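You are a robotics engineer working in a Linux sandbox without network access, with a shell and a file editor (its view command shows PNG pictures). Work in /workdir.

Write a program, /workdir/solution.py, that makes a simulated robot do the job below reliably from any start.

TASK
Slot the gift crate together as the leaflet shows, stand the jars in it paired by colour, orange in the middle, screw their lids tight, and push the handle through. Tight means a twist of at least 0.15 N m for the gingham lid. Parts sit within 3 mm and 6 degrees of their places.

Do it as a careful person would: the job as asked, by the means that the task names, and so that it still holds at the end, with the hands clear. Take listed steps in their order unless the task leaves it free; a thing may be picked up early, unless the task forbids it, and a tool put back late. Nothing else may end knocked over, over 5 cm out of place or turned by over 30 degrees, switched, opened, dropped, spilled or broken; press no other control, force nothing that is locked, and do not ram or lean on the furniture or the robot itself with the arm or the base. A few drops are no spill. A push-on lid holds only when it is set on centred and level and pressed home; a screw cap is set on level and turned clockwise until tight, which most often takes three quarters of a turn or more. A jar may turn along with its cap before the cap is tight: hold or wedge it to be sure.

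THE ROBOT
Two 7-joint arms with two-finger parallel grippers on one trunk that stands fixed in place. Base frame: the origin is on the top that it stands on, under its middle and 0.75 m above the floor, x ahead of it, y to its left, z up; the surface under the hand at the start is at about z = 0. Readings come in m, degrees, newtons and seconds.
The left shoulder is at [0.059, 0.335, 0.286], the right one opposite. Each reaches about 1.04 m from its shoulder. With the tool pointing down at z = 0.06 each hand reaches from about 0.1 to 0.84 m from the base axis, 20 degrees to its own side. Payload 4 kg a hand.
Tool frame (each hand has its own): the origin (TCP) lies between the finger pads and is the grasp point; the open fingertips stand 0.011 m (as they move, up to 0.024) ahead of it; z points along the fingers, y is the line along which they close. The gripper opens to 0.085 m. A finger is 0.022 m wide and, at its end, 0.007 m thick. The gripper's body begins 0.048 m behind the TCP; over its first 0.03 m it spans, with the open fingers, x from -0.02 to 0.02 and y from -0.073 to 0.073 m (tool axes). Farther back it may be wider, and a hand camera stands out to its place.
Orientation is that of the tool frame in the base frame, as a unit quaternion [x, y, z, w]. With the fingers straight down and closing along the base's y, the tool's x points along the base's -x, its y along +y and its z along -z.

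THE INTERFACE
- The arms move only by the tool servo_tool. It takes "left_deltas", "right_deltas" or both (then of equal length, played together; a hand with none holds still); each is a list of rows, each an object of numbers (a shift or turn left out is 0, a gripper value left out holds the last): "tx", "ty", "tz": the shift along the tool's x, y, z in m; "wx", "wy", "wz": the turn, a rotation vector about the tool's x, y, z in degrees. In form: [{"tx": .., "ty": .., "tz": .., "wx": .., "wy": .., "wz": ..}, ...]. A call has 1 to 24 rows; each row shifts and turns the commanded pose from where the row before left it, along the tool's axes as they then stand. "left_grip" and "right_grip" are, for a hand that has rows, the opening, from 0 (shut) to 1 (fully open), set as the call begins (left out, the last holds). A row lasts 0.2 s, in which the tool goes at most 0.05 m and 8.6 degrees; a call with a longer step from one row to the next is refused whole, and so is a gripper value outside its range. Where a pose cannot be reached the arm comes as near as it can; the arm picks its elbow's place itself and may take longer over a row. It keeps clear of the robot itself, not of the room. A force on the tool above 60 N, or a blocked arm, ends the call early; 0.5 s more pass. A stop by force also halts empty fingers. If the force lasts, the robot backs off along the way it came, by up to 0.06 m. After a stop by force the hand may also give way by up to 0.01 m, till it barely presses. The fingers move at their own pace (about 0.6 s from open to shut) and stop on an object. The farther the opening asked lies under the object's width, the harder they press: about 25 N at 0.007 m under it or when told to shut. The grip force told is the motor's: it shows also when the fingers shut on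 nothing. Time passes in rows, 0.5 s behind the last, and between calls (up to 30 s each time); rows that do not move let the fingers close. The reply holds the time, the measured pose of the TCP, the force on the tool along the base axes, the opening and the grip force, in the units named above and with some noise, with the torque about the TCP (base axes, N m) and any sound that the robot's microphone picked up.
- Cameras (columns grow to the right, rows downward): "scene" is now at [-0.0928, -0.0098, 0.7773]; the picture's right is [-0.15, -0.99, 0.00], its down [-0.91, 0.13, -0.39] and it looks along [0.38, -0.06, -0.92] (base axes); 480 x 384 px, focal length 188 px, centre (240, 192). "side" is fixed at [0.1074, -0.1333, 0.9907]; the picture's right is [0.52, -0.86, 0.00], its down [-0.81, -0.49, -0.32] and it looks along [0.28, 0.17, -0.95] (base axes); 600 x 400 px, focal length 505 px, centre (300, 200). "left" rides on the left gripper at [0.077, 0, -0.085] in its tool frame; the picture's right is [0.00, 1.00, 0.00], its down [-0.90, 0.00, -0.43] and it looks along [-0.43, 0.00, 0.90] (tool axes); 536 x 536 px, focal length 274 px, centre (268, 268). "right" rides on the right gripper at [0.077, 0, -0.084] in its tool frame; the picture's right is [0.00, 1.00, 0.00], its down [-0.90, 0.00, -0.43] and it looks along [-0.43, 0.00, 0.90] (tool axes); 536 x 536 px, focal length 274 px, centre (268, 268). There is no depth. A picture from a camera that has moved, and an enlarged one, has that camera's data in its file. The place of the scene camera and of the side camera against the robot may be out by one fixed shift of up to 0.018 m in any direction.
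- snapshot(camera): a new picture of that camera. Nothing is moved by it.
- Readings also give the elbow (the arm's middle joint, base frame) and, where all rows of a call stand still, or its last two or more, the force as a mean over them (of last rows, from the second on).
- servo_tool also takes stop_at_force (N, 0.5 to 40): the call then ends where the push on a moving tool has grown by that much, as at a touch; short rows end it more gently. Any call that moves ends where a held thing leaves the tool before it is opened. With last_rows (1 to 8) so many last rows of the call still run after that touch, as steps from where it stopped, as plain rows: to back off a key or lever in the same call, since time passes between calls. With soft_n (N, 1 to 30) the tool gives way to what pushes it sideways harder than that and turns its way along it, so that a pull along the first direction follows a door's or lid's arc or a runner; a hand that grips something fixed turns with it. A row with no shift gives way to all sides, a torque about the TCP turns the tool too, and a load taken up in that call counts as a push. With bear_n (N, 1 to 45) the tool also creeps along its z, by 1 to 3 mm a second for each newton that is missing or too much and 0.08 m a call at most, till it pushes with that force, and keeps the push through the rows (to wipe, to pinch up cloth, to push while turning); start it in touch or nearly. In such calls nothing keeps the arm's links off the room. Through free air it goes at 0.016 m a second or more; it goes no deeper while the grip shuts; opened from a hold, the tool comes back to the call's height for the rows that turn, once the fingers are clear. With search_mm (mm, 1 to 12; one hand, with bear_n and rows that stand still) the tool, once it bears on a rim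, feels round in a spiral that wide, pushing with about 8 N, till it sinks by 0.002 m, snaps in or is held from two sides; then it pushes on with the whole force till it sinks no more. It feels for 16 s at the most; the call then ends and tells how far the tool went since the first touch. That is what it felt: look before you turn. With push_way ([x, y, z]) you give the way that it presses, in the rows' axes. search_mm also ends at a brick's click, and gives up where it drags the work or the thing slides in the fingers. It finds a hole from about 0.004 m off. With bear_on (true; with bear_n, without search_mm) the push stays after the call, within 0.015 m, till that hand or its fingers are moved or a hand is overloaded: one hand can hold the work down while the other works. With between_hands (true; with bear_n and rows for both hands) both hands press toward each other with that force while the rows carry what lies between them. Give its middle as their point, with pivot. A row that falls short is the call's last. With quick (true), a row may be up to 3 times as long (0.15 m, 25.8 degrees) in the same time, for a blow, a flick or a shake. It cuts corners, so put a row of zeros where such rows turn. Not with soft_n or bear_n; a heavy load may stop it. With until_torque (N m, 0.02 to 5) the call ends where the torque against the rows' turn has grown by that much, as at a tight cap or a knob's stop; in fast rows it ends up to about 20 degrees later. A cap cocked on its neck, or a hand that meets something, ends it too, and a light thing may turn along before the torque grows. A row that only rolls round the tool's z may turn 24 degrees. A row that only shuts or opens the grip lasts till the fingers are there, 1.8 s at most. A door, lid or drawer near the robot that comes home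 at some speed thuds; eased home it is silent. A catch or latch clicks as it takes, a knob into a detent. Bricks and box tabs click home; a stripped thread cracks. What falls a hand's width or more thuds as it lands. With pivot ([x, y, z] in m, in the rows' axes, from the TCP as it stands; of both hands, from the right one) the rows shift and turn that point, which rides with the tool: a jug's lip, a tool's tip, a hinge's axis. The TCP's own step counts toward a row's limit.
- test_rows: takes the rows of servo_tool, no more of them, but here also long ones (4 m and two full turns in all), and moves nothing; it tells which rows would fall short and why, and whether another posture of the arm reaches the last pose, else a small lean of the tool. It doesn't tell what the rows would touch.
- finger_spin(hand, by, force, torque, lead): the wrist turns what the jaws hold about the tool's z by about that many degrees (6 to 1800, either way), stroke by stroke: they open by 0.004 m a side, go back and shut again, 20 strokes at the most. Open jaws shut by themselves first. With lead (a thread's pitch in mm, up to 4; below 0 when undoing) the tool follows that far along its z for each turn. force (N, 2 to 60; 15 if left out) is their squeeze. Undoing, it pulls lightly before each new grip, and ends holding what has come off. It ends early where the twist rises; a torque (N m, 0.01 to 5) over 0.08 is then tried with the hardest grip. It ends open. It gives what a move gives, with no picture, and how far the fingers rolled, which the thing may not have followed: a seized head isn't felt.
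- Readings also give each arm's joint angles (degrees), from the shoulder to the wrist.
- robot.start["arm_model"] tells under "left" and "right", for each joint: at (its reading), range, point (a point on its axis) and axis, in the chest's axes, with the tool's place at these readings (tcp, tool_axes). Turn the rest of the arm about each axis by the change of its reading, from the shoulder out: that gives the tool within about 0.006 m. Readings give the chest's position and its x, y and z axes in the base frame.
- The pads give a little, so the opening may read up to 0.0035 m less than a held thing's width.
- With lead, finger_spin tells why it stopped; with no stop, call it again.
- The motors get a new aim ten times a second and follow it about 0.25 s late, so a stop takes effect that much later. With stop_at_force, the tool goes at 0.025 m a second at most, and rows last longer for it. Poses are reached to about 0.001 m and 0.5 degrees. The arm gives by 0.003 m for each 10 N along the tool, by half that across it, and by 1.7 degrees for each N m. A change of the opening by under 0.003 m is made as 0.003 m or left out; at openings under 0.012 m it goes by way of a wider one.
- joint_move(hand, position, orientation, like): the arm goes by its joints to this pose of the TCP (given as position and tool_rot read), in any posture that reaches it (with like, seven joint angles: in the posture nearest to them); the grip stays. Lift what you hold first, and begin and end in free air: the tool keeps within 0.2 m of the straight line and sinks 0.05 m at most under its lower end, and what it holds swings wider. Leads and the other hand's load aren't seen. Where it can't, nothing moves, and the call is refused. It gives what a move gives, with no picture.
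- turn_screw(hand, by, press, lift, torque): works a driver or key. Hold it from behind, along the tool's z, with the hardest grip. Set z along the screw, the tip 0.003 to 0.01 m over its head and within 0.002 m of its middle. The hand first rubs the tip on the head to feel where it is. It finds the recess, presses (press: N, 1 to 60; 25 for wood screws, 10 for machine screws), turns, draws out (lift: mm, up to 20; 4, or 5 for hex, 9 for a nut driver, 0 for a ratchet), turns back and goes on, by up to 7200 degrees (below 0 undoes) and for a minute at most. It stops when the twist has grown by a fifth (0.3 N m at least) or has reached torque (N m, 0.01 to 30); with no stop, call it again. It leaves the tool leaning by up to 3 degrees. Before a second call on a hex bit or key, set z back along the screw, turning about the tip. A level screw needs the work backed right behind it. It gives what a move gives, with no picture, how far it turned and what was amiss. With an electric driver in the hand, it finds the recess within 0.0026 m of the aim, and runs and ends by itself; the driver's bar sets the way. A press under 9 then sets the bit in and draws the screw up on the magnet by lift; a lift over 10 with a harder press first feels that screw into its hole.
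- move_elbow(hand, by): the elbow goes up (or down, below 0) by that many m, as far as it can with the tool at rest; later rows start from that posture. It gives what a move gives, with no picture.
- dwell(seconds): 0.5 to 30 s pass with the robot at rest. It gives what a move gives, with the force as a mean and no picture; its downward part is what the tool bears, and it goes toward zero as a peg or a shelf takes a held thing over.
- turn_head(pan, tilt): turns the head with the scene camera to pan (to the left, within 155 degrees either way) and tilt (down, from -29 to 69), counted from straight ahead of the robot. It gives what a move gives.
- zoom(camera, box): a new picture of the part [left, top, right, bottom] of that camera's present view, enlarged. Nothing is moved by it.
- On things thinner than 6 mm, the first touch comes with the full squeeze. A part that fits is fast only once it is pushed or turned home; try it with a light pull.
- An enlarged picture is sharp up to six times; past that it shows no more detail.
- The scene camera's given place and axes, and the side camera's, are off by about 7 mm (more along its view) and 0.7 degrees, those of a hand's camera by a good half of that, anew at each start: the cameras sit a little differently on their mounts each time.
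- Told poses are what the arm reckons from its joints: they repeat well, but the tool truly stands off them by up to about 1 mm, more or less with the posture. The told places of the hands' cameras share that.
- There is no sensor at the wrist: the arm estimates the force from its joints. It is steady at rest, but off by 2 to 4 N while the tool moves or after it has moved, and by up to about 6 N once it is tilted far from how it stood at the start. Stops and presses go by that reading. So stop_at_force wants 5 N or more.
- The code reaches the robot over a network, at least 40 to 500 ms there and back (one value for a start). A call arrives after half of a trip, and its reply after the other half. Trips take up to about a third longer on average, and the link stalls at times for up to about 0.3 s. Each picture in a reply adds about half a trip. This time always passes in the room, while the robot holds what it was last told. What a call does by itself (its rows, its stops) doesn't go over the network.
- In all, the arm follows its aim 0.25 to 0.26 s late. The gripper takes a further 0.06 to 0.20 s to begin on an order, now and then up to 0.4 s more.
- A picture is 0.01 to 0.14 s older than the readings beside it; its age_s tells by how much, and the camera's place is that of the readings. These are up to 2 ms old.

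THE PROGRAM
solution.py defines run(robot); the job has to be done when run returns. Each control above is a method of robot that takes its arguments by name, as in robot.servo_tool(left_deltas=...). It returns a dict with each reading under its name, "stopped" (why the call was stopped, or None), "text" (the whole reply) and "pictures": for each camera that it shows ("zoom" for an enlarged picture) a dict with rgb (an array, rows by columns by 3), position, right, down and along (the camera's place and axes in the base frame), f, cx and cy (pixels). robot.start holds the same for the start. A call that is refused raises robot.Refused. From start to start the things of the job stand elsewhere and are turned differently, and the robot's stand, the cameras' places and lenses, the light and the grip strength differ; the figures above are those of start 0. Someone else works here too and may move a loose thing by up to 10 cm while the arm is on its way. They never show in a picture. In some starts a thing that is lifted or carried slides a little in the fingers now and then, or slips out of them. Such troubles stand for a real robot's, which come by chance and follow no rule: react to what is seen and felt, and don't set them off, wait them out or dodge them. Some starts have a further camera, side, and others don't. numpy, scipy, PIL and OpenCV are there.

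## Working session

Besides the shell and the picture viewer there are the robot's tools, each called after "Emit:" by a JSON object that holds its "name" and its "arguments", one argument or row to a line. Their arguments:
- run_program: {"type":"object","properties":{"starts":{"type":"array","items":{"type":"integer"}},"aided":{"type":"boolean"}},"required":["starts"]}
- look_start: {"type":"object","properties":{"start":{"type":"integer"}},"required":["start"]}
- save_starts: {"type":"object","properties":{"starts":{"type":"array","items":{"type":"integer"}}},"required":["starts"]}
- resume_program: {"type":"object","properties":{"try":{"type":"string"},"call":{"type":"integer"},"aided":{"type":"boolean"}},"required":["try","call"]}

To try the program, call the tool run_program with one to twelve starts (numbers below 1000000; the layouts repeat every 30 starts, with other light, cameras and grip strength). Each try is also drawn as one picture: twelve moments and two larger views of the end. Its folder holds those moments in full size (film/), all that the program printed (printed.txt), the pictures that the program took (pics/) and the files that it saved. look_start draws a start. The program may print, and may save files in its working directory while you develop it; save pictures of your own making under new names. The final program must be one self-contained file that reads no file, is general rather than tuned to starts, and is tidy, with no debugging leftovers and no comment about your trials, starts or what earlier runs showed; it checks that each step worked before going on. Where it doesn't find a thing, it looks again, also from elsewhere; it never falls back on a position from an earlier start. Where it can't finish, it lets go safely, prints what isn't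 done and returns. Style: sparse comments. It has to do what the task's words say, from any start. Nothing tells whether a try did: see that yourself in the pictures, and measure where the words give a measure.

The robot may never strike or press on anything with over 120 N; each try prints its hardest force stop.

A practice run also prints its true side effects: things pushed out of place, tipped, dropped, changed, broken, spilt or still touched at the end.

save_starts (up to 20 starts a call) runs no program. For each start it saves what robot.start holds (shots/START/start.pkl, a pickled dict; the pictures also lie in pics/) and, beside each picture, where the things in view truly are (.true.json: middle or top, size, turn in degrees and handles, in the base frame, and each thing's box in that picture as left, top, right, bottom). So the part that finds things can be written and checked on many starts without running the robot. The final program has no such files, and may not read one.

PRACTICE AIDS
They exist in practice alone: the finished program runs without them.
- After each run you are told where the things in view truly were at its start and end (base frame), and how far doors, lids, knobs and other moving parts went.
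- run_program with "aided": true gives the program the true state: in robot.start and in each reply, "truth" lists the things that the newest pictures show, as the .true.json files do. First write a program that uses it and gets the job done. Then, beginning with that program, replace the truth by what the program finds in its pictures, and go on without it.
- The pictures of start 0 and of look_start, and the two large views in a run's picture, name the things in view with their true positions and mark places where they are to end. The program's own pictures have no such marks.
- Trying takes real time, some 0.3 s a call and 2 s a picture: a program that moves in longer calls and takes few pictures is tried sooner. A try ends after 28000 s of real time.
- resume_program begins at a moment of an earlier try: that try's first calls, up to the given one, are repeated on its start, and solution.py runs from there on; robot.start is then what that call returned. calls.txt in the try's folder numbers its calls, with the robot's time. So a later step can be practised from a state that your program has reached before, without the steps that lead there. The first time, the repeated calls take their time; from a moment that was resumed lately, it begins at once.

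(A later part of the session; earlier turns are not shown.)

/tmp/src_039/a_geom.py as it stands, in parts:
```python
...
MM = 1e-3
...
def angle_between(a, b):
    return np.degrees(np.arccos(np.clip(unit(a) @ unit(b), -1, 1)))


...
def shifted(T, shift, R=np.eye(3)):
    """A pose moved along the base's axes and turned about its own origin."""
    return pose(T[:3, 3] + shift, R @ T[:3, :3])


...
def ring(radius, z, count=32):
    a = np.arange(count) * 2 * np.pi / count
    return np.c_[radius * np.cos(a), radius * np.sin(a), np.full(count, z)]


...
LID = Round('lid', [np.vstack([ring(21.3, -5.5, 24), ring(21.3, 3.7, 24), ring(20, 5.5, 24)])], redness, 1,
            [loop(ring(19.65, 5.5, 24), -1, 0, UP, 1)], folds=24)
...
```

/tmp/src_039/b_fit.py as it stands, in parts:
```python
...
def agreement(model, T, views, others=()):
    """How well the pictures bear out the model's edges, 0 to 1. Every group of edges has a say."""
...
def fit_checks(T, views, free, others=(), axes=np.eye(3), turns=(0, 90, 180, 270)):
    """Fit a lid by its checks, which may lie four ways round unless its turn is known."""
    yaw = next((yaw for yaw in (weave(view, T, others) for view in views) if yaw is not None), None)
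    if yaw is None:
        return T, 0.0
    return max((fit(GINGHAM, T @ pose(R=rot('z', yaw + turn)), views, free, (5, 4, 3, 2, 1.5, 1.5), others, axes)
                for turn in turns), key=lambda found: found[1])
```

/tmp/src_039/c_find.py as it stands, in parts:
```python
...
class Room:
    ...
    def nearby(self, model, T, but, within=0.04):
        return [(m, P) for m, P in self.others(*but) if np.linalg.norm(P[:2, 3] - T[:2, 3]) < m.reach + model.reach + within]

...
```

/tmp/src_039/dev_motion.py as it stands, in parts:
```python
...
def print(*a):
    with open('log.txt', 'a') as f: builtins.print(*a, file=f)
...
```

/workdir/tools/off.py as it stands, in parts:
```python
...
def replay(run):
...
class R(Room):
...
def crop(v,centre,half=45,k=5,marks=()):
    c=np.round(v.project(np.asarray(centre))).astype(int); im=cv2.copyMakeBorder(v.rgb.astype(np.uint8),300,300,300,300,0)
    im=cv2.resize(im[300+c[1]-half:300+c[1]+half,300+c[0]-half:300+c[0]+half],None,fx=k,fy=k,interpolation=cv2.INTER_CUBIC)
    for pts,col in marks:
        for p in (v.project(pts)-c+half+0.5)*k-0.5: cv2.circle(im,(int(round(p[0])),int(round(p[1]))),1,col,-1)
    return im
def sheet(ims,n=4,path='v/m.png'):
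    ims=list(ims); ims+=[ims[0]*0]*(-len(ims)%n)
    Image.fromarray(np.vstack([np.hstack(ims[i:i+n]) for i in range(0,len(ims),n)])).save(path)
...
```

```bash
cd /workdir; echo == 146; grep -B42 -A3 "lid catches" runs/040_start146/log.txt | cut -c1-150 | grep -v "held before\|crate 0"; echo == 144; grep -B6 -A3 "TROUBLE the right arm was stopped: out" runs/040_start144/log.txt | cut -c1-330
```

```text
== 146
676 1097 lowered 4.15
676 1097 lowered lid [313.5  -1.4  77.6] y29.87 tilt 0.1
677 1097 held 0.64 lid [313.5  -1.7  77.8] y29.84 tilt 1.1
678 1098   .. stopped in row 3 (left hand): the force on the tool changed by as much as was asked; the commanded p  
678 1098 lowered 4.336
678 1098 lowered lid [313.6  -1.9  77.8] y29.85 tilt 1.1
679 1098 held 0.64 lid [313.7  -2.4  78. ] y29.87 tilt 1.2
681 1101   .. stopped in row 3 (left hand): the force on the tool changed by as much as was asked; the commanded p  
681 1101 lowered 4.416
681 1101 lowered lid [310.6  -2.4  77.9] y29.87 tilt 0.1
682 1101 held 0.69 lid [310.6  -2.4  77.9] y29.84 tilt 0.1
684 1104   .. stopped in row 3 (left hand): the force on the tool changed by as much as was asked; the commanded p  
684 1104 lowered 4.253
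684 1104 lowered lid [315.   -1.9  77.8] y29.87 tilt 0.1
685 1104 held 0.63 lid [315.   -2.2  77.8] y29.88 tilt 0.2
687 1107   .. stopped in row 3 (left hand): the force on the tool changed by as much as was asked; the commanded p  
687 1107 lowered 4.499
687 1107 lowered lid [314.4   0.   78. ] y29.89 tilt 0.2
688 1107 held 0.65 lid [314.3   0.   78. ] y29.91 tilt 0.2
690 1110   .. stopped in row 3 (left hand): the force on the tool changed by as much as was asked; the commanded p  
690 1110 lowered 4.25
690 1110 lowered lid [312.3   0.9  77.7] y29.91 tilt 0.2
691 1110 held 0.64 lid [312.4   0.6  77.9] y29.90 tilt 0.4
693 1112   .. stopped in row 3 (left hand): the force on the tool changed by as much as was asked; the commanded p  
693 1112 lowered 4.366
693 1112 lowered lid [309.9   0.   77.9] y29.93 tilt 0.4
694 1112 held 0.66 lid [309.9  -0.2  77.9] y29.88 tilt 0.8
696 1115   .. stopped in row 3 (left hand): the force on the tool changed by as much as was asked; the commanded p  
696 1115 lowered 4.258
696 1115 lowered lid [308.7  -1.9  77.8] y29.89 tilt 0.0
697 1115 held 0.63 lid [308.9  -2.1  77.8] y29.89 tilt 0.4
699 1118   .. stopped in row 3 (left hand): the force on the tool changed by as much as was asked; the commanded p  
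699 1118 lowered 4.348
699 1118 lowered lid [310.2  -4.1  77.8] y29.87 tilt 0.3
700 1120 TROUBLE the lid catches
708 1140 held 0.56 lid [313.6  -2.  163.8] y69.81 tilt 0.4
== 144
573 950 plan moved lid 27.54 right [   0.1643   -0.3289    0.026  -164.1216  -10.3967   36.5501] 0.056
577 957 grip lid 0.0423 0.042
583 967 held before lid [ 390.  -225.5  218.8] y173.90 tilt 38.2
583 967 held 0.24 lid [ 389.4 -225.8  218.7] y161.32 tilt 23.9
585 972   .. stopped in row 8 (right hand): the force on the tool changed by as much as was asked; the commanded   
587 976   .. out of reach  (right hand out of reach, approached as far as the arm can: row 8 (row 8: joint 6 at its end (1 is at the shoulder); short by 0.007 m and 0.0 degrees))
587 976 TROUBLE the right arm was stopped: out of reach
589 977   .. out of reach  (right hand out of reach, approached as far as the arm can: row 1 (row 1: joint 6 at its end (1 is at the shoulder); short by 0.011 m and 0.0 degrees))
590 978   .. out of reach  (right hand out of reach, approached as far as the arm can: row 1 (row 1: joint 6 at its end (1 is at the shoulder); short by 0.017 m and 1.0 degrees))
591 979   .. out of reach  (right hand out of reach, approached as far as the arm can: row 1 (row 1: joint 6 at its end (1 is at the shoulder); short by 0.028 m and 0.0 degrees))
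593 981   .. out of reach  (right hand out of reach, approached as far as the arm can: row 1 (row 1: joint 6 at its end (1 is at the shoulder); short by 0.034 m and 0.0 degrees))
593 981 TROUBLE the right arm was stopped: out of reach
595 982   .. out of reach  (right hand out of reach, approached as far as the arm can: row 1 (row 1: joint 6 at its end (1 is at the shoulder); short by 0.01 m and 0.0 degrees))
596 983   .. out of reach  (right hand out of reach, approached as far as the arm can: row 1 (row 1: joint 6 at its end (1 is at the shoulder); short by 0.014 m and 0.0 degrees))
598 987 crate 0.7848 [339.6   1.    1.1] y-0.21
```

```bash
cd /workdir && echo == 163; awk '/=== step 18/,/=== step 19/' runs/040_start163/log.txt | cut -c1-130 | grep -v "held before\|crate 0\|plan \|stroke" | head -90; grep -n "TROUBLE\|=== step 1[6-9]" runs/040_start163/log.txt | cut -c1-100
```

```text
== 163
940 1982 === step 18 grape lid real 2128
945 2000 seen lid [ 241.7 -170.3   13. ] y-104.47 tilt 20.9
948 2007 seen lid [ 244.2 -169.9    8.9] y164.31 tilt 17.1
952 2018 grip lid 0.0412 0.042
957 2029 held 0.54 lid [310.9 -43.9 166.5] y9.71 tilt 1.6
959 2034 held 0.54 lid [310.7 -45.9 164.1] y138.65 tilt 3.6
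961 2038 held 0.51 lid [311.6 -46.4 163.4] y75.12 tilt 4.5
963 2040 held 0.51 lid [311.1 -45.  107.8] y74.71 tilt 0.4
963 2040 locate jar 0.8044
963 2040 jar jar [309.6 -56.7  46.8] y-2.01 tilt 0.2
965 2046   .. stopped in row 10 (left hand): the force on the tool changed by as much as was asked; the commanded   
965 2046 lowered 4.307
965 2046 lowered lid [310.  -56.5  77.6] y74.72 tilt 0.4
966 2046 held 0.54 lid [309.9 -57.3  78.6] y74.72 tilt 2.8
968 2050   .. stopped in row 3 (left hand): the force on the tool changed by as much as was asked; the commanded p  
968 2050 lowered 5.077
968 2050 lowered lid [310.8 -55.7  78.4] y74.66 tilt 0.4
969 2050 held 0.54 lid [310.8 -56.1  78.8] y74.70 tilt 1.4
970 2052 TROUBLE the lid catches
978 2074 held 0.62 lid [312.4 -45.1 166.2] y40.02 tilt 1.4
980 2080 held 0.33 lid [310.9 -47.1 164.5] y166.13 tilt 16.8
982 2084 held 0.58 lid [312.6 -45.2 167.8] y104.51 tilt 0.7
984 2086 held 0.60 lid [312.  -46.3 108.8] y104.40 tilt 0.2
984 2086 locate jar 0.7716
984 2086 jar jar [309.9 -56.8  46.9] y-1.97 tilt 0.2
986 2091   .. stopped in row 9 (left hand): the force on the tool changed by as much as was asked; the commanded p  
986 2091 lowered 5.134
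986 2091 lowered lid [310.2 -57.4  78.5] y104.44 tilt 0.2
987 2091 held 0.58 lid [310.1 -57.3  78.7] y104.07 tilt 1.1
989 2095   .. stopped in row 3 (left hand): the force on the tool changed by as much as was asked; the commanded p  
989 2095 lowered 5.077
989 2095 lowered lid [311.7 -55.9  78.5] y104.63 tilt 0.4
990 2095 held 0.00 lid [311.3 -56.4  78.4] y104.64 tilt 0.3
992 2098   .. stopped in row 3 (left hand): the force on the tool changed by as much as was asked; the commanded p  
992 2098 lowered 4.877
992 2098 lowered lid [310.2 -58.5  78.3] y104.63 tilt 0.4
993 2098 held 0.60 lid [309.9 -58.4  78.5] y104.02 tilt 1.0
995 2102   .. stopped in row 3 (left hand): the force on the tool changed by as much as was asked; the commanded p  
995 2102 lowered 5.386
995 2102 lowered lid [309.9 -55.5  78.8] y104.41 tilt 0.3
996 2102 held 0.00 lid [309.6 -55.6  78.7] y104.49 tilt 0.2
998 2106   .. stopped in row 4 (left hand): the force on the tool changed by as much as was asked; the commanded p  
998 2106 lowered 1.395
998 2106 lowered lid [311.  -59.   74.8] y104.46 tilt 0.3
999 2106 held 0.00 lid [310.9 -59.2  74.8] y104.42 tilt 0.2
1000 2108   .. stopped in row 2 (left hand): the force on the tool changed by as much as was asked; the commanded p  
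1000 2108 lowered 1.395
1000 2108 lowered lid [311.1 -59.2  74.8] y104.46 tilt 0.3
1001 2108 held 0.00 lid [310.9 -59.5  74.8] y104.42 tilt 0.2
1003 2111   .. stopped in row 4 (left hand): the force on the tool changed by as much as was asked; the commanded p  
1003 2111 lowered 1.795
1003 2111 lowered lid [312.2 -58.8  75.2] y104.46 tilt 0.3
1004 2111 held 0.00 lid [311.9 -59.   74.9] y104.43 tilt 0.2
1005 2113   .. stopped in row 2 (left hand): the force on the tool changed by as much as was asked; the commanded p  
1005 2113 lowered 1.695
1005 2113 lowered lid [312.1 -59.   75.1] y104.46 tilt 0.3
1006 2113 held 0.00 lid [311.9 -59.2  74.9] y104.42 tilt 0.2
1008 2117   .. stopped in row 3 (left hand): the force on the tool changed by as much as was asked; the commanded p  
1008 2117 lowered 5.591
1008 2117 lowered lid [309.1 -59.9  79. ] y104.44 tilt 0.1
1009 2117 held 0.54 lid [308.8 -59.5  78.9] y104.65 tilt 0.4
1011 2121   .. stopped in row 3 (left hand): the force on the tool changed by as much as was asked; the commanded p  
1011 2121 lowered 4.851
1011 2121 lowered lid [313.7 -59.2  78.3] y104.76 tilt 0.3
1012 2121 held 0.00 lid [313.5 -59.3  78.3] y104.64 tilt 0.3
1014 2124   .. stopped in row 4 (left hand): the force on the tool changed by as much as was asked; the commanded p  
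1014 2124 lowered 1.249
1014 2124 lowered lid [312.2 -57.6  74.6] y104.75 tilt 0.2
1015 2124 held 0.00 lid [312.1 -57.9  74.7] y104.65 tilt 0.3
1016 2126   .. stopped in row 2 (left hand): the force on the tool changed by as much as was asked; the commanded p  
1016 2126 lowered 1.149
1016 2126 lowered lid [312.4 -57.8  74.5] y104.75 tilt 0.2
1017 2126 held 0.00 lid [312.2 -58.1  74.7] y104.65 tilt 0.3
1019 2130   .. stopped in row 4 (left hand): the force on the tool changed by as much as was asked; the commanded p  
1019 2130 lowered 1.349
1019 2130 lowered lid [310.5 -56.9  74.7] y104.65 tilt 0.2
1020 2130 held 0.00 lid [310.3 -57.1  74.9] y104.64 tilt 0.3
1021 2132   .. stopped in row 2 (left hand): the force on the tool changed by as much as was asked; the commanded p  
1021 2132 lowered 1.249
1021 2132 lowered lid [310.9 -57.3  74.6] y104.65 tilt 0.2
1022 2132 held 0.00 lid [310.6 -57.6  74.7] y104.63 tilt 0.3
1024 2136   .. stopped in row 3 (left hand): the force on the tool changed by as much as was asked; the commanded p  
1024 2136 lowered 5.551
1024 2136 lowered lid [308.9 -58.5  79. ] y104.60 tilt 0.3
1025 2138 TROUBLE the lid catches
1031 2148 held 0.57 lid [384.6 225.6 228.1] y134.19 tilt 11.7
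1033 2154   .. stopped in row 8 (left hand): the force on the tool changed by as much as was asked; the commanded p  
1052 2196 stock ((handle None [ 0.514 -0.     0.024] 0.94) (lid None [0.445 0.27  0.02 ] 0.61))
1056 2210 seen lid [442.2 271.9  14.5] y-134.47 tilt 0.0
1059 2220 seen lid [442.3 272.   14.5] y-134.39 tilt 0.0
150:254 565 TROUBLE the right arm was stopped: stopped in row 4 (right hand): the held thing left th
170:310 690 TROUBLE the short divider was set down for a new grip
179:329 736 TROUBLE the short divider was not gripped
234:416 968 TROUBLE the right arm was stopped: stopped in row 1 (right hand): the held thing left th
514:796 1715 === step 16 apricot lid real 1903
566:858 1832 === step 17 grape lid real 2006
628:940 1982 === step 18 grape lid real 2128
659:970 2052 TROUBLE the lid catches
748:1025 2138 TROUBLE the lid catches
812:1130 2347 === step 19 handle real 2404
```

```bash
cd /workdir && awk '/=== step 16/,/=== step 17/' runs/040_start146/log.txt | cut -c1-130 | grep -v "held before\|crate 0\|plan \|stroke\|\.\. stopped" | sed -n '1,22p;48,75p'; sed -n '/^def fit_checks/,/^def [a-z]*(/p' src/b_fit.py; cat tools/off.py
```

```text
635 1030 === step 16 apricot lid real 1109
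640 1047 seen lid [ 285.4 -250.4   14.5] y-0.15 tilt 0.0
643 1052 seen lid [ 285.4 -250.5   14.5] y-0.08 tilt 0.0
647 1060 grip lid 0.0416 0.042
651 1066 held 0.59 lid [309.7  -3.4 166.6] y-34.31 tilt 0.9
653 1071 held 0.58 lid [311.5  -1.1 164.6] y94.39 tilt 0.3
655 1074 held 0.59 lid [313.3  -0.6 163.7] y29.92 tilt 0.6
657 1076 held 0.57 lid [312.5  -0.6 108.5] y29.96 tilt 0.3
657 1076 locate jar 0.8316
657 1076 jar jar [311.   -1.1  47. ] y1.12 tilt 0.1
659 1081 lowered 4.266
659 1081 lowered lid [311.6  -1.1  77.8] y29.96 tilt 0.2
660 1081 held 0.66 lid [311.3  -1.1  77.9] y29.93 tilt 0.5
662 1084 lowered 4.353
662 1084 lowered lid [311.9   0.2  77.9] y29.94 tilt 0.3
663 1084 held 0.65 lid [311.8   0.2  77.5] y29.96 tilt 0.0
665 1087 lowered 4.236
665 1087 lowered lid [310.6  -2.6  77.7] y29.99 tilt 0.1
666 1087 held 0.67 lid [310.4  -2.7  77.8] y29.91 tilt 0.7
668 1090 lowered 4.246
668 1090 lowered lid [310.1  -0.2  77.7] y29.94 tilt 0.1
669 1090 held 0.62 lid [310.3  -0.2  77.6] y29.91 tilt 0.1
693 1112 lowered lid [309.9   0.   77.9] y29.93 tilt 0.4
694 1112 held 0.66 lid [309.9  -0.2  77.9] y29.88 tilt 0.8
696 1115 lowered 4.258
696 1115 lowered lid [308.7  -1.9  77.8] y29.89 tilt 0.0
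697 1115 held 0.63 lid [308.9  -2.1  77.8] y29.89 tilt 0.4
699 1118 lowered 4.348
699 1118 lowered lid [310.2  -4.1  77.8] y29.87 tilt 0.3
700 1120 TROUBLE the lid catches
708 1140 held 0.56 lid [313.6  -2.  163.8] y69.81 tilt 0.4
710 1143 held 0.63 lid [313.5  -0.7 164. ] y9.94 tilt 0.6
712 1148 held 0.55 lid [312.7  -0.7 163.6] y134.79 tilt 0.2
714 1150 held 0.55 lid [312.5   1.1 108.4] y134.73 tilt 0.6
714 1150 locate jar 0.8042
714 1150 jar jar [312.1  -1.2  47. ] y1.19 tilt 0.1
716 1157 lowered 4.175
716 1157 lowered lid [311.9  -1.1  77.6] y134.70 tilt 0.2
717 1157 held 0.64 lid [311.8  -1.8  77.5] y134.76 tilt 1.2
718 1158 lowered 3.569
718 1158 lowered lid [312.2  -1.6  77. ] y134.73 tilt 1.3
719 1158 held 0.61 lid [312.   -2.2  77.4] y134.77 tilt 4.0
721 1161 lowered 3.882
721 1161 lowered lid [313.2  -0.3  77.3] y134.69 tilt 0.2
722 1161 held 0.64 lid [313.4  -1.1  77.6] y134.72 tilt 0.3
723 1162 lowered 3.657
723 1162 lowered lid [313.4  -0.5  77.1] y134.71 tilt 0.4
724 1162 held 0.63 lid [313.6  -1.2  77.7] y134.79 tilt 1.6
726 1165 lowered 4.147
726 1165 lowered lid [313.6  -0.3  77.6] y134.81 tilt 0.3
def fit_checks(T, views, free, others=(), axes=np.eye(3), turns=(0, 90, 180, 270)):
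    """Fit a lid by its checks, which may lie four ways round unless its turn is known."""
    yaw = next((yaw for yaw in (weave(view, T, others) for view in views) if yaw is not None), None)
    if yaw is None:
        return T, 0.0
    return max((fit(GINGHAM, T @ pose(R=rot('z', yaw + turn)), views, free, (5, 4, 3, 2, 1.5, 1.5), others, axes)
                for turn in turns), key=lambda found: found[1])
import sys,time; sys.path.insert(0,'tools'); sys.path.insert(0,'.')
import solution as S, det, dev, pickle, numpy as np
from solution import *
from dev import draw, draw_solid, mont, load, truth
S.trace=lambda *a: print(*map(S.fmt,a))
for name in ('View','Mount'): setattr(dev,name,getattr(S,name))
for n in ('find_base','calibrate','Room'): setattr(det,n,getattr(S,n))
class Rb: pass
def survey_job(s):
    views,room=det.setup(f'runs/012_start{s}')
    rb=Rb(); rb.start=pickle.load(open(f'shots/{s%30}/start.pkl','rb'))
    job=Job(rb); job.room=room
    for a in job.arms: a.stance=a.park; a.tool=frame_of(a.park)
    return job,views
def replay(run):
    d=pickle.load(open(run+'/looks.pkl','rb')); mounts={}
    for n,(e,g) in d['mounts'].items(): mounts[n]=S.Mount(); mounts[n].error,mounts[n].gain=e,g
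    import glob; out=[]
    files={n:sorted(f for f in glob.glob(f'{run}/pics/*_{n}.png') if not f.endswith(f'/000_{n}.png')) for n in mounts}
    for n in files: files[n].sort(key=lambda f:int(f.split('/')[-1].split('_')[0]))
    for n in files:
        k=sum(l['arm']==n for l in d['looks']); files[n]=files[n][len(files[n])-k:] if 'end real' in open(run+'/log.txt').read() else files[n]
    for l in d['looks']:
        f=files[l['arm']].pop(0)
        v=S.View(load(f),mounts[l['arm']],l['tool'],l['opening'],[(hand(l['other'][0]),l['other'][1])]); v.info=l; v.file=f; v.call=l['call']; out.append(v)
    return out
class R(Room):
    def __init__(s,d,state=None):
        s.frame=d['frame']; s.things=[]
        if state:
            st=pickle.load(open(state,'rb')); s.__dict__.update(st['rest'])
            s.fixtures=[Thing(Solid(p),T) for p,T in st['fixtures']]; s.leaflet=s.fixtures[2] if len(s.fixtures)>2 else None
        for name,T,score,jam,seat in d['things']:
            t=Thing(S.MODELS[name],T,score); t.jam,t.seat=jam,seat; s.things.append(t)
from PIL import Image
def crop(v,centre,half=45,k=5,marks=()):
    c=np.round(v.project(np.asarray(centre))).astype(int); im=cv2.copyMakeBorder(v.rgb.astype(np.uint8),300,300,300,300,0)
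    im=cv2.resize(im[300+c[1]-half:300+c[1]+half,300+c[0]-half:300+c[0]+half],None,fx=k,fy=k,interpolation=cv2.INTER_CUBIC)
    for pts,col in marks:
        for p in (v.project(pts)-c+half+0.5)*k-0.5: cv2.circle(im,(int(round(p[0])),int(round(p[1]))),1,col,-1)
    return im
def sheet(ims,n=4,path='v/m.png'):
    ims=list(ims); ims+=[ims[0]*0]*(-len(ims)%n)
    Image.fromarray(np.vstack([np.hstack(ims[i:i+n]) for i in range(0,len(ims),n)])).save(path)
def job_at(run, call, state=None):
    """A job with the room as it was at the last look up to this call."""
    import glob
    vs=replay(run); v=[v for v in vs if v.call<=call][-1]
    rb=Rb(); rb.start=pickle.load(open('shots/0/start.pkl','rb'))
    job=Job(rb); job.room=R(v.info['things'], state or sorted(glob.glob(run+'/state*.pkl'))[0])
    for a in job.arms:
        a.stance=a.park; a.tool=frame_of(a.park); a.mount=next(w.mount for w in vs if w.info['arm']==a.name)
        if a.name==v.info['arm']:
            a.tool=v.tool; a.opening=v.opening; a.stance=a.stance_for(v.tool)
            if v.info['held']:
                a.in_hand=v.info['held'][1]; a.held=min(job.room.things,key=lambda t:np.linalg.norm(t.place-(v.tool@a.in_hand)[:3,3]))
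        else: a.opening,a.tool=v.info['other']; a.stance=a.stance_for(a.tool)
    return job,[w for w in vs if w.call<=call]
```

```bash
cd /workdir && awk '/=== step 16/,/=== step 17/' runs/040_start146/log.txt | cut -c1-130 | grep -v "held before\|crate 0\|plan \|stroke\|\.\. stopped" | sed -n '76,110p'; cat > tools/t3.py <<'EOF'
from off import *
run='runs/040_start146'
vs=replay(run)
ims=[]
for c in (651,653,655,657,660,690+1,708,710,712,714,717,719):
    v=[v for v in vs if v.call==c][0]
    jar=np.array([0.312,0.001,0.047])
    top=jar+ring(0.018,0.026,24)
    ims.append(crop(v,jar+[0,0,0.03],70,3,[(top,(255,0,255))]))
sheet(ims,4)
EOF
python3 tools/t3.py; grep -n "^JAR\|^LID\|^GINGHAM\|^THREAD\|^LID_" src/*.py | cut -c1-260
```

```text
727 1165 held 0.66 lid [313.3  -0.9  77.6] y134.77 tilt 0.3
728 1167 lowered 3.604
728 1167 lowered lid [313.4  -0.6  77.1] y134.80 tilt 0.3
729 1167 held 0.64 lid [313.2  -1.1  77.6] y134.82 tilt 3.1
730 1168 lowered 4.005
730 1168 lowered lid [313.7  -0.8  77.5] y134.80 tilt 3.2
731 1168 held 0.63 lid [313.8  -1.6  77.3] y134.85 tilt 3.6
733 1171 lowered 3.599
733 1171 lowered lid [314.5   0.6  77.1] y134.79 tilt 0.3
734 1171 held 0.64 lid [314.2  -0.3  77.4] y134.78 tilt 4.3
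736 1174 lowered 2.711
736 1174 lowered lid [315.3   2.   76.2] y134.60 tilt 0.2
737 1174 held 0.62 lid [315.6   1.7  76.6] y134.73 tilt 0.6
738 1175 lowered -1.141
738 1175 lowered lid [316.    1.7  72.3] y134.80 tilt 0.6
739 1175 held 0.62 lid [316.1   1.4  72.5] y134.74 tilt 0.5
743 1179 placed 0.83 lid [311.8  -2.3  72.6] y134.42 tilt 0.3
743 1179 spans left ((-43 257))
743 1179 spans right ((-257 43))
745 1186 lid on 0.90 lid [312.1  -2.4  72.5] y134.52 tilt 0.1
768 1223 twist 0.2
772 1228 twist 0.2
776 1232 twist 0.03
780 1236 twist 0.25
784 1240 twist 0.37
792 1248 lid on 0.86 lid [310.6  -1.8  70.3] y-45.95 tilt 0.5
792 1248 jar skew 0.3 (0.4378 0.3249) -4.259
792 1248 skewed jar [310.7  -1.8  47. ] y0.26 tilt 0.0
792 1248 === step 17 grape lid real 1354
src/a_geom.py:16:LID_WIDTH, LID_RELEASE = 42 * MM, 48 * MM
src/a_geom.py:383:JAR = Jar()
src/a_geom.py:384:LID = Round('lid', [np.vstack([ring(21.3, -5.5, 24), ring(21.3, 3.7, 24), ring(20, 5.5, 24)])], redness, 1,
src/a_geom.py:387:GINGHAM = Round('lid', [LID.corners / MM], rosiness, 1, checks(3.25, 18, 5.5))
```

View /workdir/v/m.png

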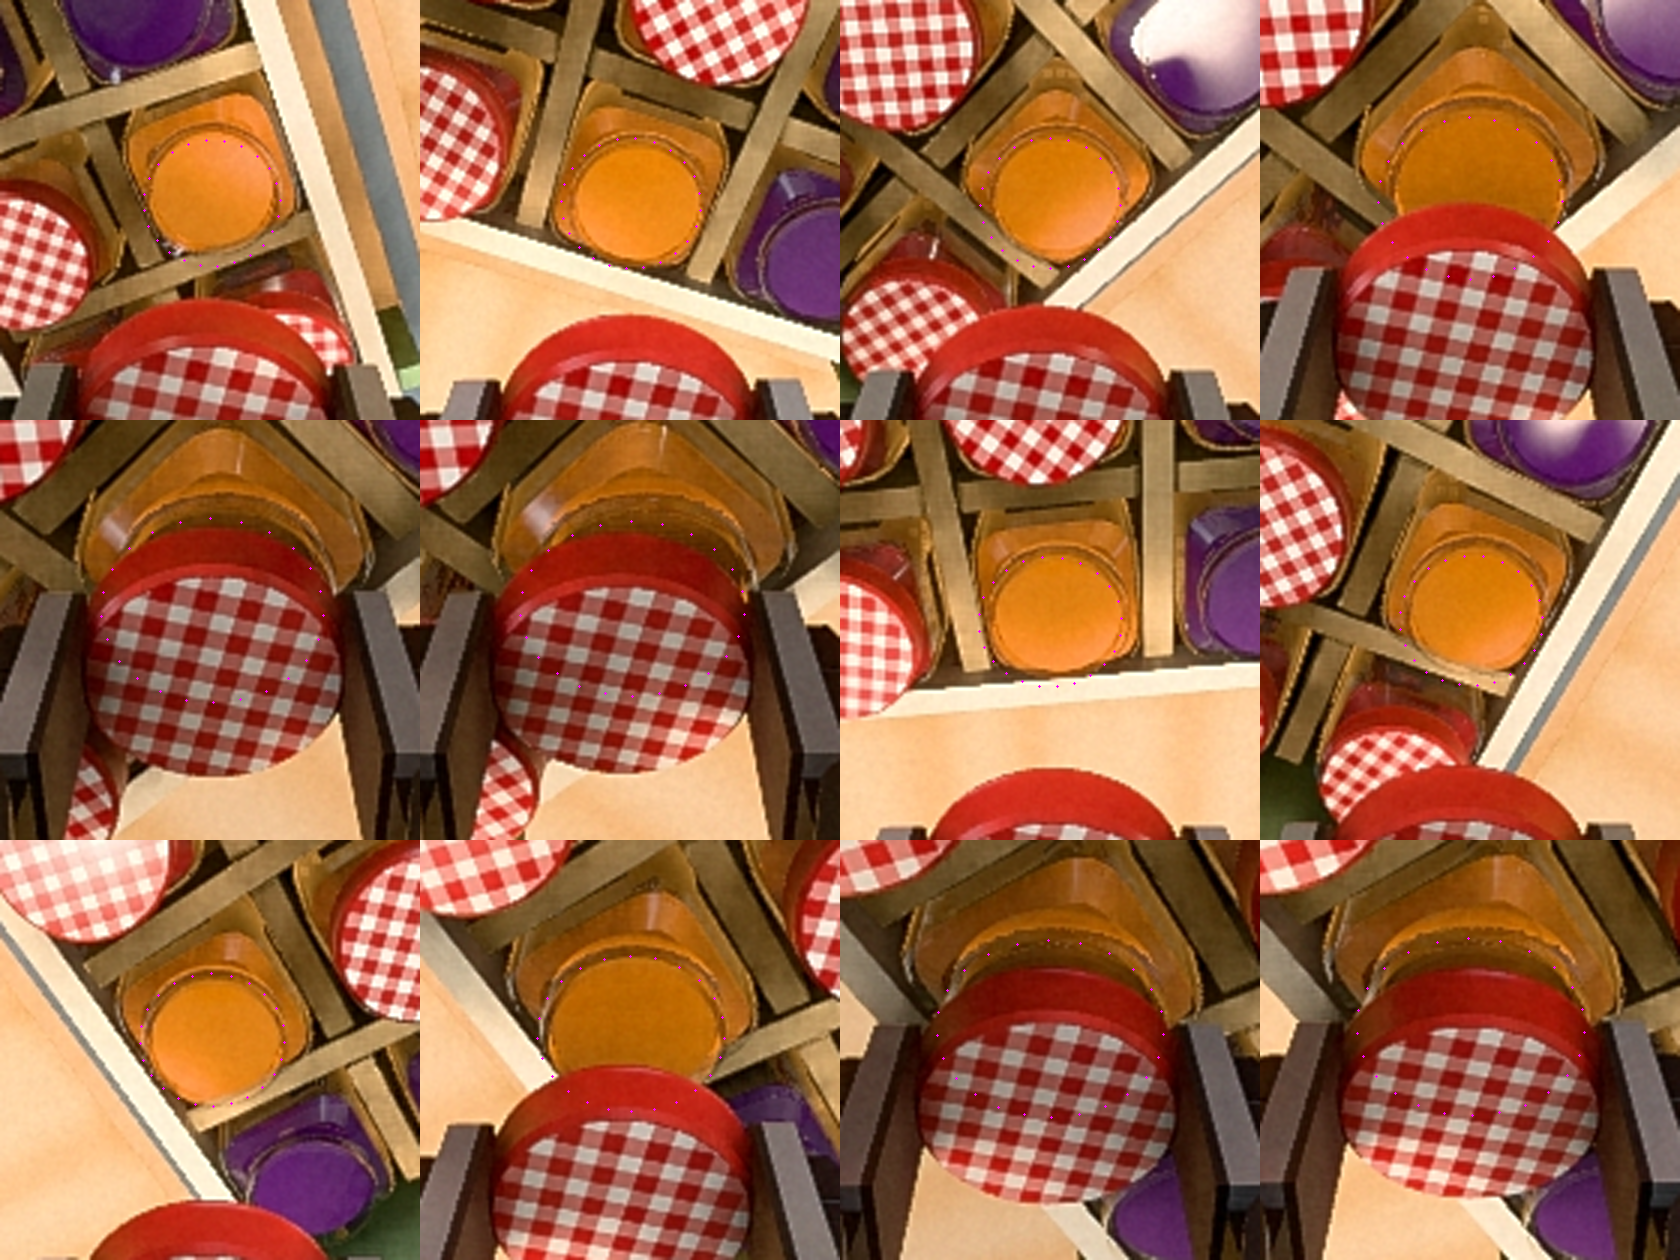

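```bash
cd /workdir && cat src/b_fit.py | sed -n '1,199p' | grep -v "^$" | head -175; sed -n '/^class Round/,/^class Jar/p;/^def checks/,/^$/p' src/a_geom.py; sed -n '383,390p' src/a_geom.py
```

```text
# ---------------------------------------------------------------- pictures and model fitting
class Mount:
    """How a hand camera truly sits, relative to where it is told to be, and its white balance."""
    def __init__(self):
        self.error, self.gain = np.eye(4), np.ones(3, np.float32)
def camera_pose(picture):
    axes = np.array([picture['right'], picture['down'], picture['along']], float).T
    return pose(picture['position'], Rotation.from_matrix(axes).as_matrix())
class View:
    def __init__(self, picture, mount, tool, opening, blockers=()):
        self.rgb = np.ascontiguousarray(picture['rgb'][..., :3])
        self.told = camera_pose(picture)
        self.f, self.centre = picture['f'], np.array([picture['cx'], picture['cy']]) - 0.5
        self.size = np.array(self.rgb.shape[1::-1])
        self.mount, self.tool, self.opening, self.blockers = mount, tool, opening, blockers
    @property
    def frame(self):
        return self.told @ self.mount.error
    @property
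    def eye(self):
        return self.frame[:3, 3]
    def move(self, T):
        """Correct the place that the picture was taken from."""
        self.told, self.tool = T @ self.told, T @ self.tool
    def project(self, points):
        local = apply(inverse(self.frame), points)
        return self.centre + self.f * local[..., :2] / np.maximum(local[..., 2:], 1e-3)
    def on_level(self, pixels, z):
        rays = np.insert((np.asarray(pixels, float) - self.centre) / self.f, 2, 1, axis=-1) @ self.frame[:3, :3].T
        return self.eye + rays * (z - self.eye[2]) / np.minimum(rays[..., 2:], -1e-3)
    def sees(self, points, others=(), border=4):
        pixels = self.project(points)
        seen = ((pixels > border) & (pixels < self.size - 1 - border)).all(1)
        solids = [(fingers(self.opening), self.tool, 0.8 * MM)] + [(s, T, 1.5 * MM) for s, T in self.blockers]
        for solid, T, grow in solids + [(s, T, -0.2 * MM) for s, T in others]:
            if seen.any():
                back = inverse(T)
                seen[seen] = ~solid.hides(apply(back, points[seen]), apply(back, self.eye), grow)
        return seen
    @cached_property
    def uncovered(self):
        """1 where the picture shows the room rather than the gripper."""
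        mask = np.zeros(self.rgb.shape[:2], np.uint8)
        mask[2:-2, 2:-2] = 1
        for piece in fingers(self.opening).pieces:
            cv2.fillConvexPoly(mask, cv2.convexHull(self.project(apply(self.tool, piece)).astype(np.int32)), 0)
        return cv2.erode(mask, np.ones((9, 9)))
    def sharpness(self, points):
        """Pixels to the millimetre on a level surface at these points."""
        sight = self.eye - points
        return self.f * MM * np.maximum(sight[..., 2], 0) / (sight ** 2).sum(-1)
    def layer(self, tint):
        return tinted(self, tint, *self.mount.gain)
@lru_cache(12)
def tinted(view, tint, *gain):
    return tint(view.rgb.astype(np.float32) * np.float32(gain)).astype(np.float32).reshape(*view.rgb.shape[:2], -1)
def sample(image, pixels):
    maps = pixels.reshape(len(pixels), -1, 2).astype(np.float32)
    values = cv2.remap(image, maps, None, cv2.INTER_LINEAR, borderMode=cv2.BORDER_REPLICATE)
    return values.reshape(*pixels.shape[:-1], -1)
def find_edges(view, model, T, reach, others=()):
    """Match the model's visible edges to the picture within reach pixels."""
    points, halves, sign, group = model.edges(view, T)
    if len(points):
        along = (view.project(points + halves) - view.project(points - halves)) / 2
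        keep = view.sees(points, others) & (np.linalg.norm(along, axis=1) > 0.5)
        points, along, sign, group = points[keep], along[keep], sign[keep], group[keep]
    if not len(points):
        return None
    pixels = view.project(points)
    normal = unit(along[:, ::-1] * [1, -1])
    steps = np.arange(-np.ceil(reach * 2) - 2, np.ceil(reach * 2) + 3) / 2
    grid = (pixels[:, None, None] + steps[:, None, None] * normal[:, None, None]
            + np.linspace(-1, 1, 5)[:, None] * along[:, None, None])
    profile = sample(view.layer(model.tint), grid).mean(2)
    slope = profile[:, 2:] - profile[:, :-2]
    strength = np.where(sign[:, None] == 0, np.linalg.norm(slope, axis=2), slope[..., 0] * sign[:, None])
    left, middle, right = strength[:, :-2], strength[:, 1:-1], strength[:, 2:]
    offsets = steps[2:-2]
    merit = np.where((middle >= left) & (middle > right), np.sqrt(np.maximum(middle, 0)), 0)
    best = np.argmax(merit * np.exp(-0.7 * (offsets / reach) ** 2), axis=1)
    rows = np.arange(len(points))
    a, b, c = left[rows, best], middle[rows, best], right[rows, best]
    shift = offsets[best] + 0.25 * np.clip((a - c) / np.minimum(a - 2 * b + c, -1e-6), -1, 1)
    weight = np.clip((merit[rows, best] ** 2 - 0.7) / 2.5, 0, 1)
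    return dict(points=points, normal=normal, target=pixels + shift[:, None] * normal, shift=shift, weight=weight,
                group=group, brighter=np.tanh(slope[rows, best + 1, 0] / 4))
def fit(model, T, views, free, reach=(6, 4, 2.5, 1.5, 1.5), others=(), axes=np.eye(3), mount=None):
    """Refine a pose on edges. free: expected error along and about the axes, in mm and degrees.
    Bright faces bloom into dark ones by some part of a pixel, which is fitted along, as is the seat of a given mount.
    Returns the pose and the share of edges that agree with it."""
    sigma = np.maximum(np.r_[np.array(free[:3]) * MM, np.radians(free[3:]), 0.6], 1e-7)
    if mount:
        sigma = np.r_[sigma, [5 * MM] * 3, [0.01] * 3]
    start, T, bloom = T, T.copy(), 0.0
    for pixels in reach:
        found = [(view, find_edges(view, model, T, pixels, others)) for view in views]
        found = [(view, e, apply(inverse(T), e['points'])) for view, e in found if e]
        if not found:
            return T, 0.0
        for _ in range(3):
            state = np.r_[(T[:3, 3] - start[:3, 3]) @ axes, spin_of(T[:3, :3] @ start[:3, :3].T) @ axes, bloom]
            if mount:
                state = np.r_[state, mount.error[:3, 3], spin_of(mount.error[:3, :3])]
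            normal, push = np.diag(sigma ** -2), -state / sigma ** 2
            for view, e, local in found:
                frame, points = view.frame, apply(T, local)
                seen = apply(inverse(frame), points)
                miss = ((view.project(points) - e['target']) * e['normal']).sum(1) - bloom * e['brighter']
                pull = np.c_[e['normal'], -(e['normal'] * seen[:, :2]).sum(1) / seen[:, 2]] * view.f / seen[:, 2:]
                world = pull @ frame[:3, :3].T
                J = np.c_[world @ axes, np.cross(points - T[:3, 3], world) @ axes, -e['brighter']]
                if mount:
                    J = np.c_[J, -pull, -np.cross(seen, pull)]
                weight = e['weight'] / (1 + (miss / (0.3 * pixels)) ** 2) ** 2 / (0.4 * pixels) ** 2
                normal, push = normal + J.T @ (J * weight[:, None]), push - J.T @ (miss * weight)
            step = np.linalg.solve(normal, push)
            T, bloom = pose(T[:3, 3] + axes @ step[:3], spin(axes @ step[3:6]) @ T[:3, :3]), bloom + step[6]
            if mount:
                mount.error = mount.error @ pose(step[7:10], spin(step[10:]))
    return T, agreement(model, T, views, others)
def best_fit(model, T, views, free, others=(), axes=np.eye(3), enough=0.8):
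    """A fit that also tries poses round about as long as the agreement is less than enough."""
    def fit_from(start):
        return fit(model, start, views, free, (5, 4, 3, 2, 1.5, 1.5), others, axes)
    best = fit_from(T)
    nudges = [(k, sign * free[k]) for k in range(6) for sign in (-1, 1) if free[k] > 1.5]
    for _ in range(3):
        if best[1] >= enough or not nudges:
            break
        better = max((fit_from(shifted(best[0], axes[:, k] * size * MM) if k < 3 else
                               shifted(best[0], 0, spin(axes[:, k - 3] * np.radians(size)))) for k, size in nudges),
                     key=lambda found: found[1])
        if better[1] < best[1] + 0.02:
            break
        best = better
    return best
def agreement(model, T, views, others=()):
    """How well the pictures bear out the model's edges, 0 to 1. Every group of edges has a say."""
    found = [e for e in (find_edges(view, model, T, 2.0, others) for view in views) if e]
    if not found:
        return 0.0
    marks = np.concatenate([e['weight'] * np.exp(-0.5 * e['shift'] ** 2) for e in found])
    groups = np.concatenate([e['group'] for e in found])
    means = [(marks[groups == g].sum() + 0.5) / (np.sum(groups == g) + 1) for g in np.unique(groups)]
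    return np.exp(np.mean(np.log(means))) * min(1, len(marks) / 12)
def weave(view, T, others=()):
    """How far the checks on a lid are turned against its pose, within a quarter turn."""
    grid = np.mgrid[-16:17, -16:17].reshape(2, -1).T * MM
    grid = np.insert(grid[np.hypot(*grid.T) < 16.5 * MM], 2, LID.height / 2, axis=1)
    grid = grid[view.sees(apply(T, grid), others)]
    if len(grid) < 200 or unit(view.eye - T[:3, 3]) @ T[:3, 2] < 0.35:
        return None
    values = sample(view.layer(redness), view.project(apply(T, grid)))[:, 0]
    along = grid @ ring(1, 0, 240)[:120].T
    waves = [np.abs((values - values.mean()) @ np.exp(2j * np.pi * along / period)) for period in np.arange(5.6, 7.5, 0.3) * MM]
    return wrap(1.5 * np.argmax(np.reshape(np.max(waves, axis=0), (2, 60)).prod(0)), 90)
def fit_checks(T, views, free, others=(), axes=np.eye(3), turns=(0, 90, 180, 270)):
    """Fit a lid by its checks, which may lie four ways round unless its turn is known."""
    yaw = next((yaw for yaw in (weave(view, T, others) for view in views) if yaw is not None), None)
    if yaw is None:
        return T, 0.0
    return max((fit(GINGHAM, T @ pose(R=rot('z', yaw + turn)), views, free, (5, 4, 3, 2, 1.5, 1.5), others, axes)
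                for turn in turns), key=lambda found: found[1])
def checks(size, radius, z):
    """Stubs of a gingham pattern with a corner in the middle."""
    k, j = np.array([(k, j) for k in range(-6, 7) for j in range(-6, 6) if (j + k) % 2 and np.hypot(k, j + 0.5) * size < radius]).T
    a, b = (np.c_[k * size, (j + part) * size, np.full(len(k), z)] for part in (0.07, 0.93))
    sign = (1 - 2 * (k % 2))[:, None]
    return [stubs(a, b, sign, 2), stubs(b[:, [1, 0, 2]], a[:, [1, 0, 2]], sign, 3)]

class Round(Solid):
    """A turned part about z, origin in its middle, seen by its silhouette and by marks on it. Sizes in mm."""

    def __init__(self, name, pieces, tint, sign=0, marks=(), folds=1):
        super().__init__([piece * MM for piece in pieces])
        self.name, self.tint, self.sign, self.marks = name, tint, sign, np.vstack([np.zeros((0, 14)), *marks])
        self.height = np.ptp(self.corners[:, 2])
        self.turns = [rot('z', 360 * k / folds) for k in range(folds)]

    def silhouette(self, view, T, corners):
        order = cv2.convexHull(view.project(apply(T, corners)).astype(np.float32), clockwise=True, returnPoints=False)[:, 0]
        return corners[order] / MM, corners[np.roll(order, -1)] / MM

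    def showing(self, marks, eye):
        sight = unit(eye - marks[:, :3])
        return marks[np.minimum((sight * marks[:, 8:11]).sum(1), (sight * marks[:, 11:]).sum(1)) > 0.3]

    def lines(self, view, T, eye):
        a, b = self.silhouette(view, T, self.corners)
        ends = np.sign(a[:, 2:]) * (np.abs(a - b)[:, 2:] < 9) * (self.height > 0.1)
        return np.vstack([self.showing(self.marks, eye), stubs(a, b, self.sign, 5 + ends)])

    def edges(self, view, T):
        rows = self.lines(view, T, apply(inverse(T), view.eye))
        return apply(T, rows[:, :3]), rows[:, 3:6] @ T[:3, :3].T, rows[:, 6], rows[:, 7]


class Jar(Round):
JAR = Jar()
LID = Round('lid', [np.vstack([ring(21.3, -5.5, 24), ring(21.3, 3.7, 24), ring(20, 5.5, 24)])], redness, 1,
            [loop(ring(19.65, 5.5, 24), -1, 0, UP, 1)], folds=24)
HOLLOW = Round('lid', [LID.corners / MM], shade, 0, [loop(ring(18.8, -5.5, 24), 0, 0, -UP, -1), loop(ring(21.4, -5.5, 24), 0, 1, -UP, 1)])
GINGHAM = Round('lid', [LID.corners / MM], rosiness, 1, checks(3.25, 18, 5.5))
HANDLE = Round('handle', [np.vstack([ring(r, z * s, 16) for r, z in ((6, 98.5), (5, 99.5)) for s in (-1, 1)])], shade)
```

```bash
cd /workdir && cat runs/0{39,40}_*/log.txt | grep -o "held [01]\.[0-9]* lid" | awk '{printf "%.2f\n", int($2*20)/20}' | sort | uniq -c
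```

```text
     11 0.00
      3 0.20
      1 0.25
      3 0.30
      8 0.50
     16 0.55
     39 0.60
     42 0.65
     80 0.70
    121 0.75
    205 0.80
    210 0.85
     57 0.90
      2 0.95
```

```bash
cd /workdir && cat > tools/t3.py <<'EOF'
from off import *
import sys
np.set_printoptions(precision=1,suppress=True)
def tryit(v):
    T0=v.tool@v.info['held'][1]; axes=v.tool[:3,:3]; free=(3,0.7,2,0.4,5,6)
    room=R(v.info['things']); near=[(m,T) for m,T in room.nearby(LID,T0,[]) if np.linalg.norm(T[:3,3]-T0[:3,3])>0.008 or m is not LID]
    out=[]
    for dx in (0,-3,3,-6,6):
      for turn in (0,90,180,270):
        T,s=fit_checks(shifted(T0,axes[:,0]*dx*MM),[v],free,near,axes,[turn])
        d=(T[:3,3]-T0[:3,3])@axes/MM
        out.append((s,dx,turn,d,angle_between(T[:3,2],T0[:3,2]),agreement(LID,T,[v],near)))
    return out
for run,calls in (('runs/040_start146',(651,653,657,660,691,714,717,739)),('runs/040_start163',(957,963,966,980,984,990,999,1017))):
    vs=replay(run)
    for c in calls:
        v=[v for v in vs if v.call==c][0]; o=tryit(v)
        print(run[-3:],c,'inhand',v.info['held'][1][:3,3]*1000,'base %.2f %s'%(o[0][0],o[0][3]),' | '.join('%.2f/%.2f t%d %s %.0f'%(s,a,turn,d,t) for s,dx,turn,d,t,a in sorted(o,key=lambda x:-x[0])[:7:2]))
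EOF
python3 tools/t3.py
```

```text
146 651 inhand [ 0.3  0.  23.3] base 0.59 [ 4.3  1.9 -3.9] 0.91/0.60 t0 [-1.2  0.3 -4.9] 0 | 0.65/0.06 t270 [ 2.1  1.1 -4.9] 0 | 0.60/0.09 t0 [ 4.7  1.9 -4.4] 1 | 0.58/0.11 t90 [ 5.7 -1.2 -4.5] 1
146 653 inhand [ 4.6  1.9 19.4] base 0.57 [ 0.8  0.1 -1. ] 0.89/0.72 t0 [-5.2 -1.6 -1.4] 1 | 0.57/0.09 t0 [ 0.9  0.1 -1.1] 1 | 0.56/0.08 t270 [-2.2 -0.7 -1.1] 1 | 0.55/0.19 t90 [-6.   1.6 -1.4] 1
146 657 inhand [ 5.7  2.  18.1] base 0.57 [ 0.1  0.  -0.2] 0.87/0.61 t0 [-6.1 -1.6 -0.2] 0 | 0.57/0.09 t0 [ 0.1  0.  -0.2] 0 | 0.56/0.19 t90 [-7.   1.5 -0.1] 0 | 0.48/0.10 t180 [-3.8  2.3 -0.2] 0
146 660 inhand [ 6.   2.  17.8] base 0.66 [-0.2 -0.   0. ] 0.83/0.55 t0 [-6.1 -1.7 -0.3] 1 | 0.66/0.07 t0 [-0.2 -0.   0. ] 1 | 0.56/0.07 t270 [-3.3 -0.8  0.1] 1 | 0.54/0.15 t90 [-7.3  1.5  0.1] 1
146 691 inhand [ 5.7  2.  17. ] base 0.64 [ 0.1  0.  -0.1] 0.84/0.58 t0 [-5.9 -1.6  0.2] 0 | 0.64/0.08 t0 [ 0.2  0.  -0.2] 0 | 0.60/0.08 t270 [-3.1 -0.8  0.3] 0 | 0.54/0.18 t90 [-7.   1.5  0.5] 0
146 714 inhand [ 5.6  2.  16.9] base 0.55 [-0.  0. -0.] 0.89/0.70 t0 [-6.1 -1.6  0.5] 0 | 0.64/0.23 t90 [-6.8  1.5  0.5] 0 | 0.55/0.09 t0 [ 0.1 -0.  -0.1] 0 | 0.49/0.08 t90 [ 7.1 -1.5 -0.8] 0
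146 717 inhand [ 5.6  2.  16.9] base 0.64 [-0.1 -0.   0. ] 0.83/0.55 t0 [-6.2 -1.6  0.6] 1 | 0.64/0.08 t0 [-0.2 -0.   0.1] 1 | 0.57/0.06 t90 [ 7.1 -1.4 -1.1] 2 | 0.54/0.05 t270 [-3.2 -0.8  0.4] 1
146 739 inhand [ 4.7  1.9 15.1] base 0.62 [ 0.1  0.  -0.1] 0.85/0.60 t0 [-5.6 -1.6  1.7] 0 | 0.63/0.26 t90 [-5.9  1.6  1.4] 0 | 0.62/0.10 t0 [ 0.1  0.  -0.1] 0 | 0.59/0.09 t270 [-2.7 -0.8  0.9] 0
163 957 inhand [-0.9  0.  22.4] base 0.54 [ 1.4  0.9 -2.1] 0.79/0.34 t90 [-0.6  0.2 -3. ] 2 | 0.79/0.34 t90 [-0.5  0.2 -3.2] 2 | 0.54/0.08 t0 [ 1.6  0.9 -2.4] 2 | 0.43/0.05 t90 [ 5.1  1.8 -2.5] 1
163 963 inhand [ 1.5  1.  19.1] base 0.50 [ 0.  0. -0.] 0.65/0.30 t90 [-2.6 -0.8 -0.2] 0 | 0.50/0.08 t0 [ 0.  0. -0.] 0 | 0.48/0.06 t180 [-3.8  2.2  0.2] 0 | 0.40/0.06 t0 [ 6.4  1.7 -0.5] 0
163 966 inhand [ 1.3  1.  19.4] base 0.53 [ 0.4  0.  -0.8] 0.60/0.19 t90 [-2.4 -0.7 -0.6] 3 | 0.53/0.13 t270 [-6.4  1.3 -0.5] 3 | 0.52/0.12 t0 [ 0.3  0.  -0.6] 3 | 0.50/0.12 t270 [ 7.1 -1.6 -0.8] 2
163 980 inhand [ 1.2  1.1 15.8] base 0.19 [ 3.   0.7 -3.2] 0.67/0.50 t90 [-2.4 -0.8 -3.9] 1 | 0.42/0.06 t90 [ 3.5  0.8 -4.6] 1 | 0.37/0.07 t0 [ 3.2  1.  -0.9] 1 | 0.28/0.15 t90 [-1.5 -0.4 -3.3] 2
163 984 inhand [ 1.5  1.  11.6] base 0.60 [ 0.4  0.  -0.5] 0.61/0.28 t90 [-2.7 -0.8  0.2] 0 | 0.60/0.11 t0 [ 0.4  0.  -0.5] 0 | 0.43/0.11 t270 [-6.6  1.4  0.6] 0 | 0.35/0.08 t0 [-5.7 -1.6  0.4] 0
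163 990 inhand [ 1.9  1.  11. ] base 0.00 [0. 0. 0.] 0.00/0.14 t0 [0. 0. 0.] 0 | 0.00/0.14 t180 [0. 0. 0.] 0 | 0.00/0.07 t0 [-3.  0. -0.] 0 | 0.00/0.07 t180 [-3.  0. -0.] 0
163 999 inhand [ 1.8  1.  10.9] base 0.00 [0. 0. 0.] 0.00/0.16 t0 [0. 0. 0.] 0 | 0.00/0.16 t180 [0. 0. 0.] 0 | 0.00/0.04 t0 [-3. -0. -0.] 0 | 0.00/0.04 t180 [-3. -0. -0.] 0
163 1017 inhand [ 1.5  0.9 11.1] base 0.00 [0. 0. 0.] 0.00/0.13 t0 [0. 0. 0.] 0 | 0.00/0.13 t180 [0. 0. 0.] 0 | 0.00/0.04 t0 [-3.  0.  0.] 0 | 0.00/0.04 t180 [-3.  0.  0.] 0
```

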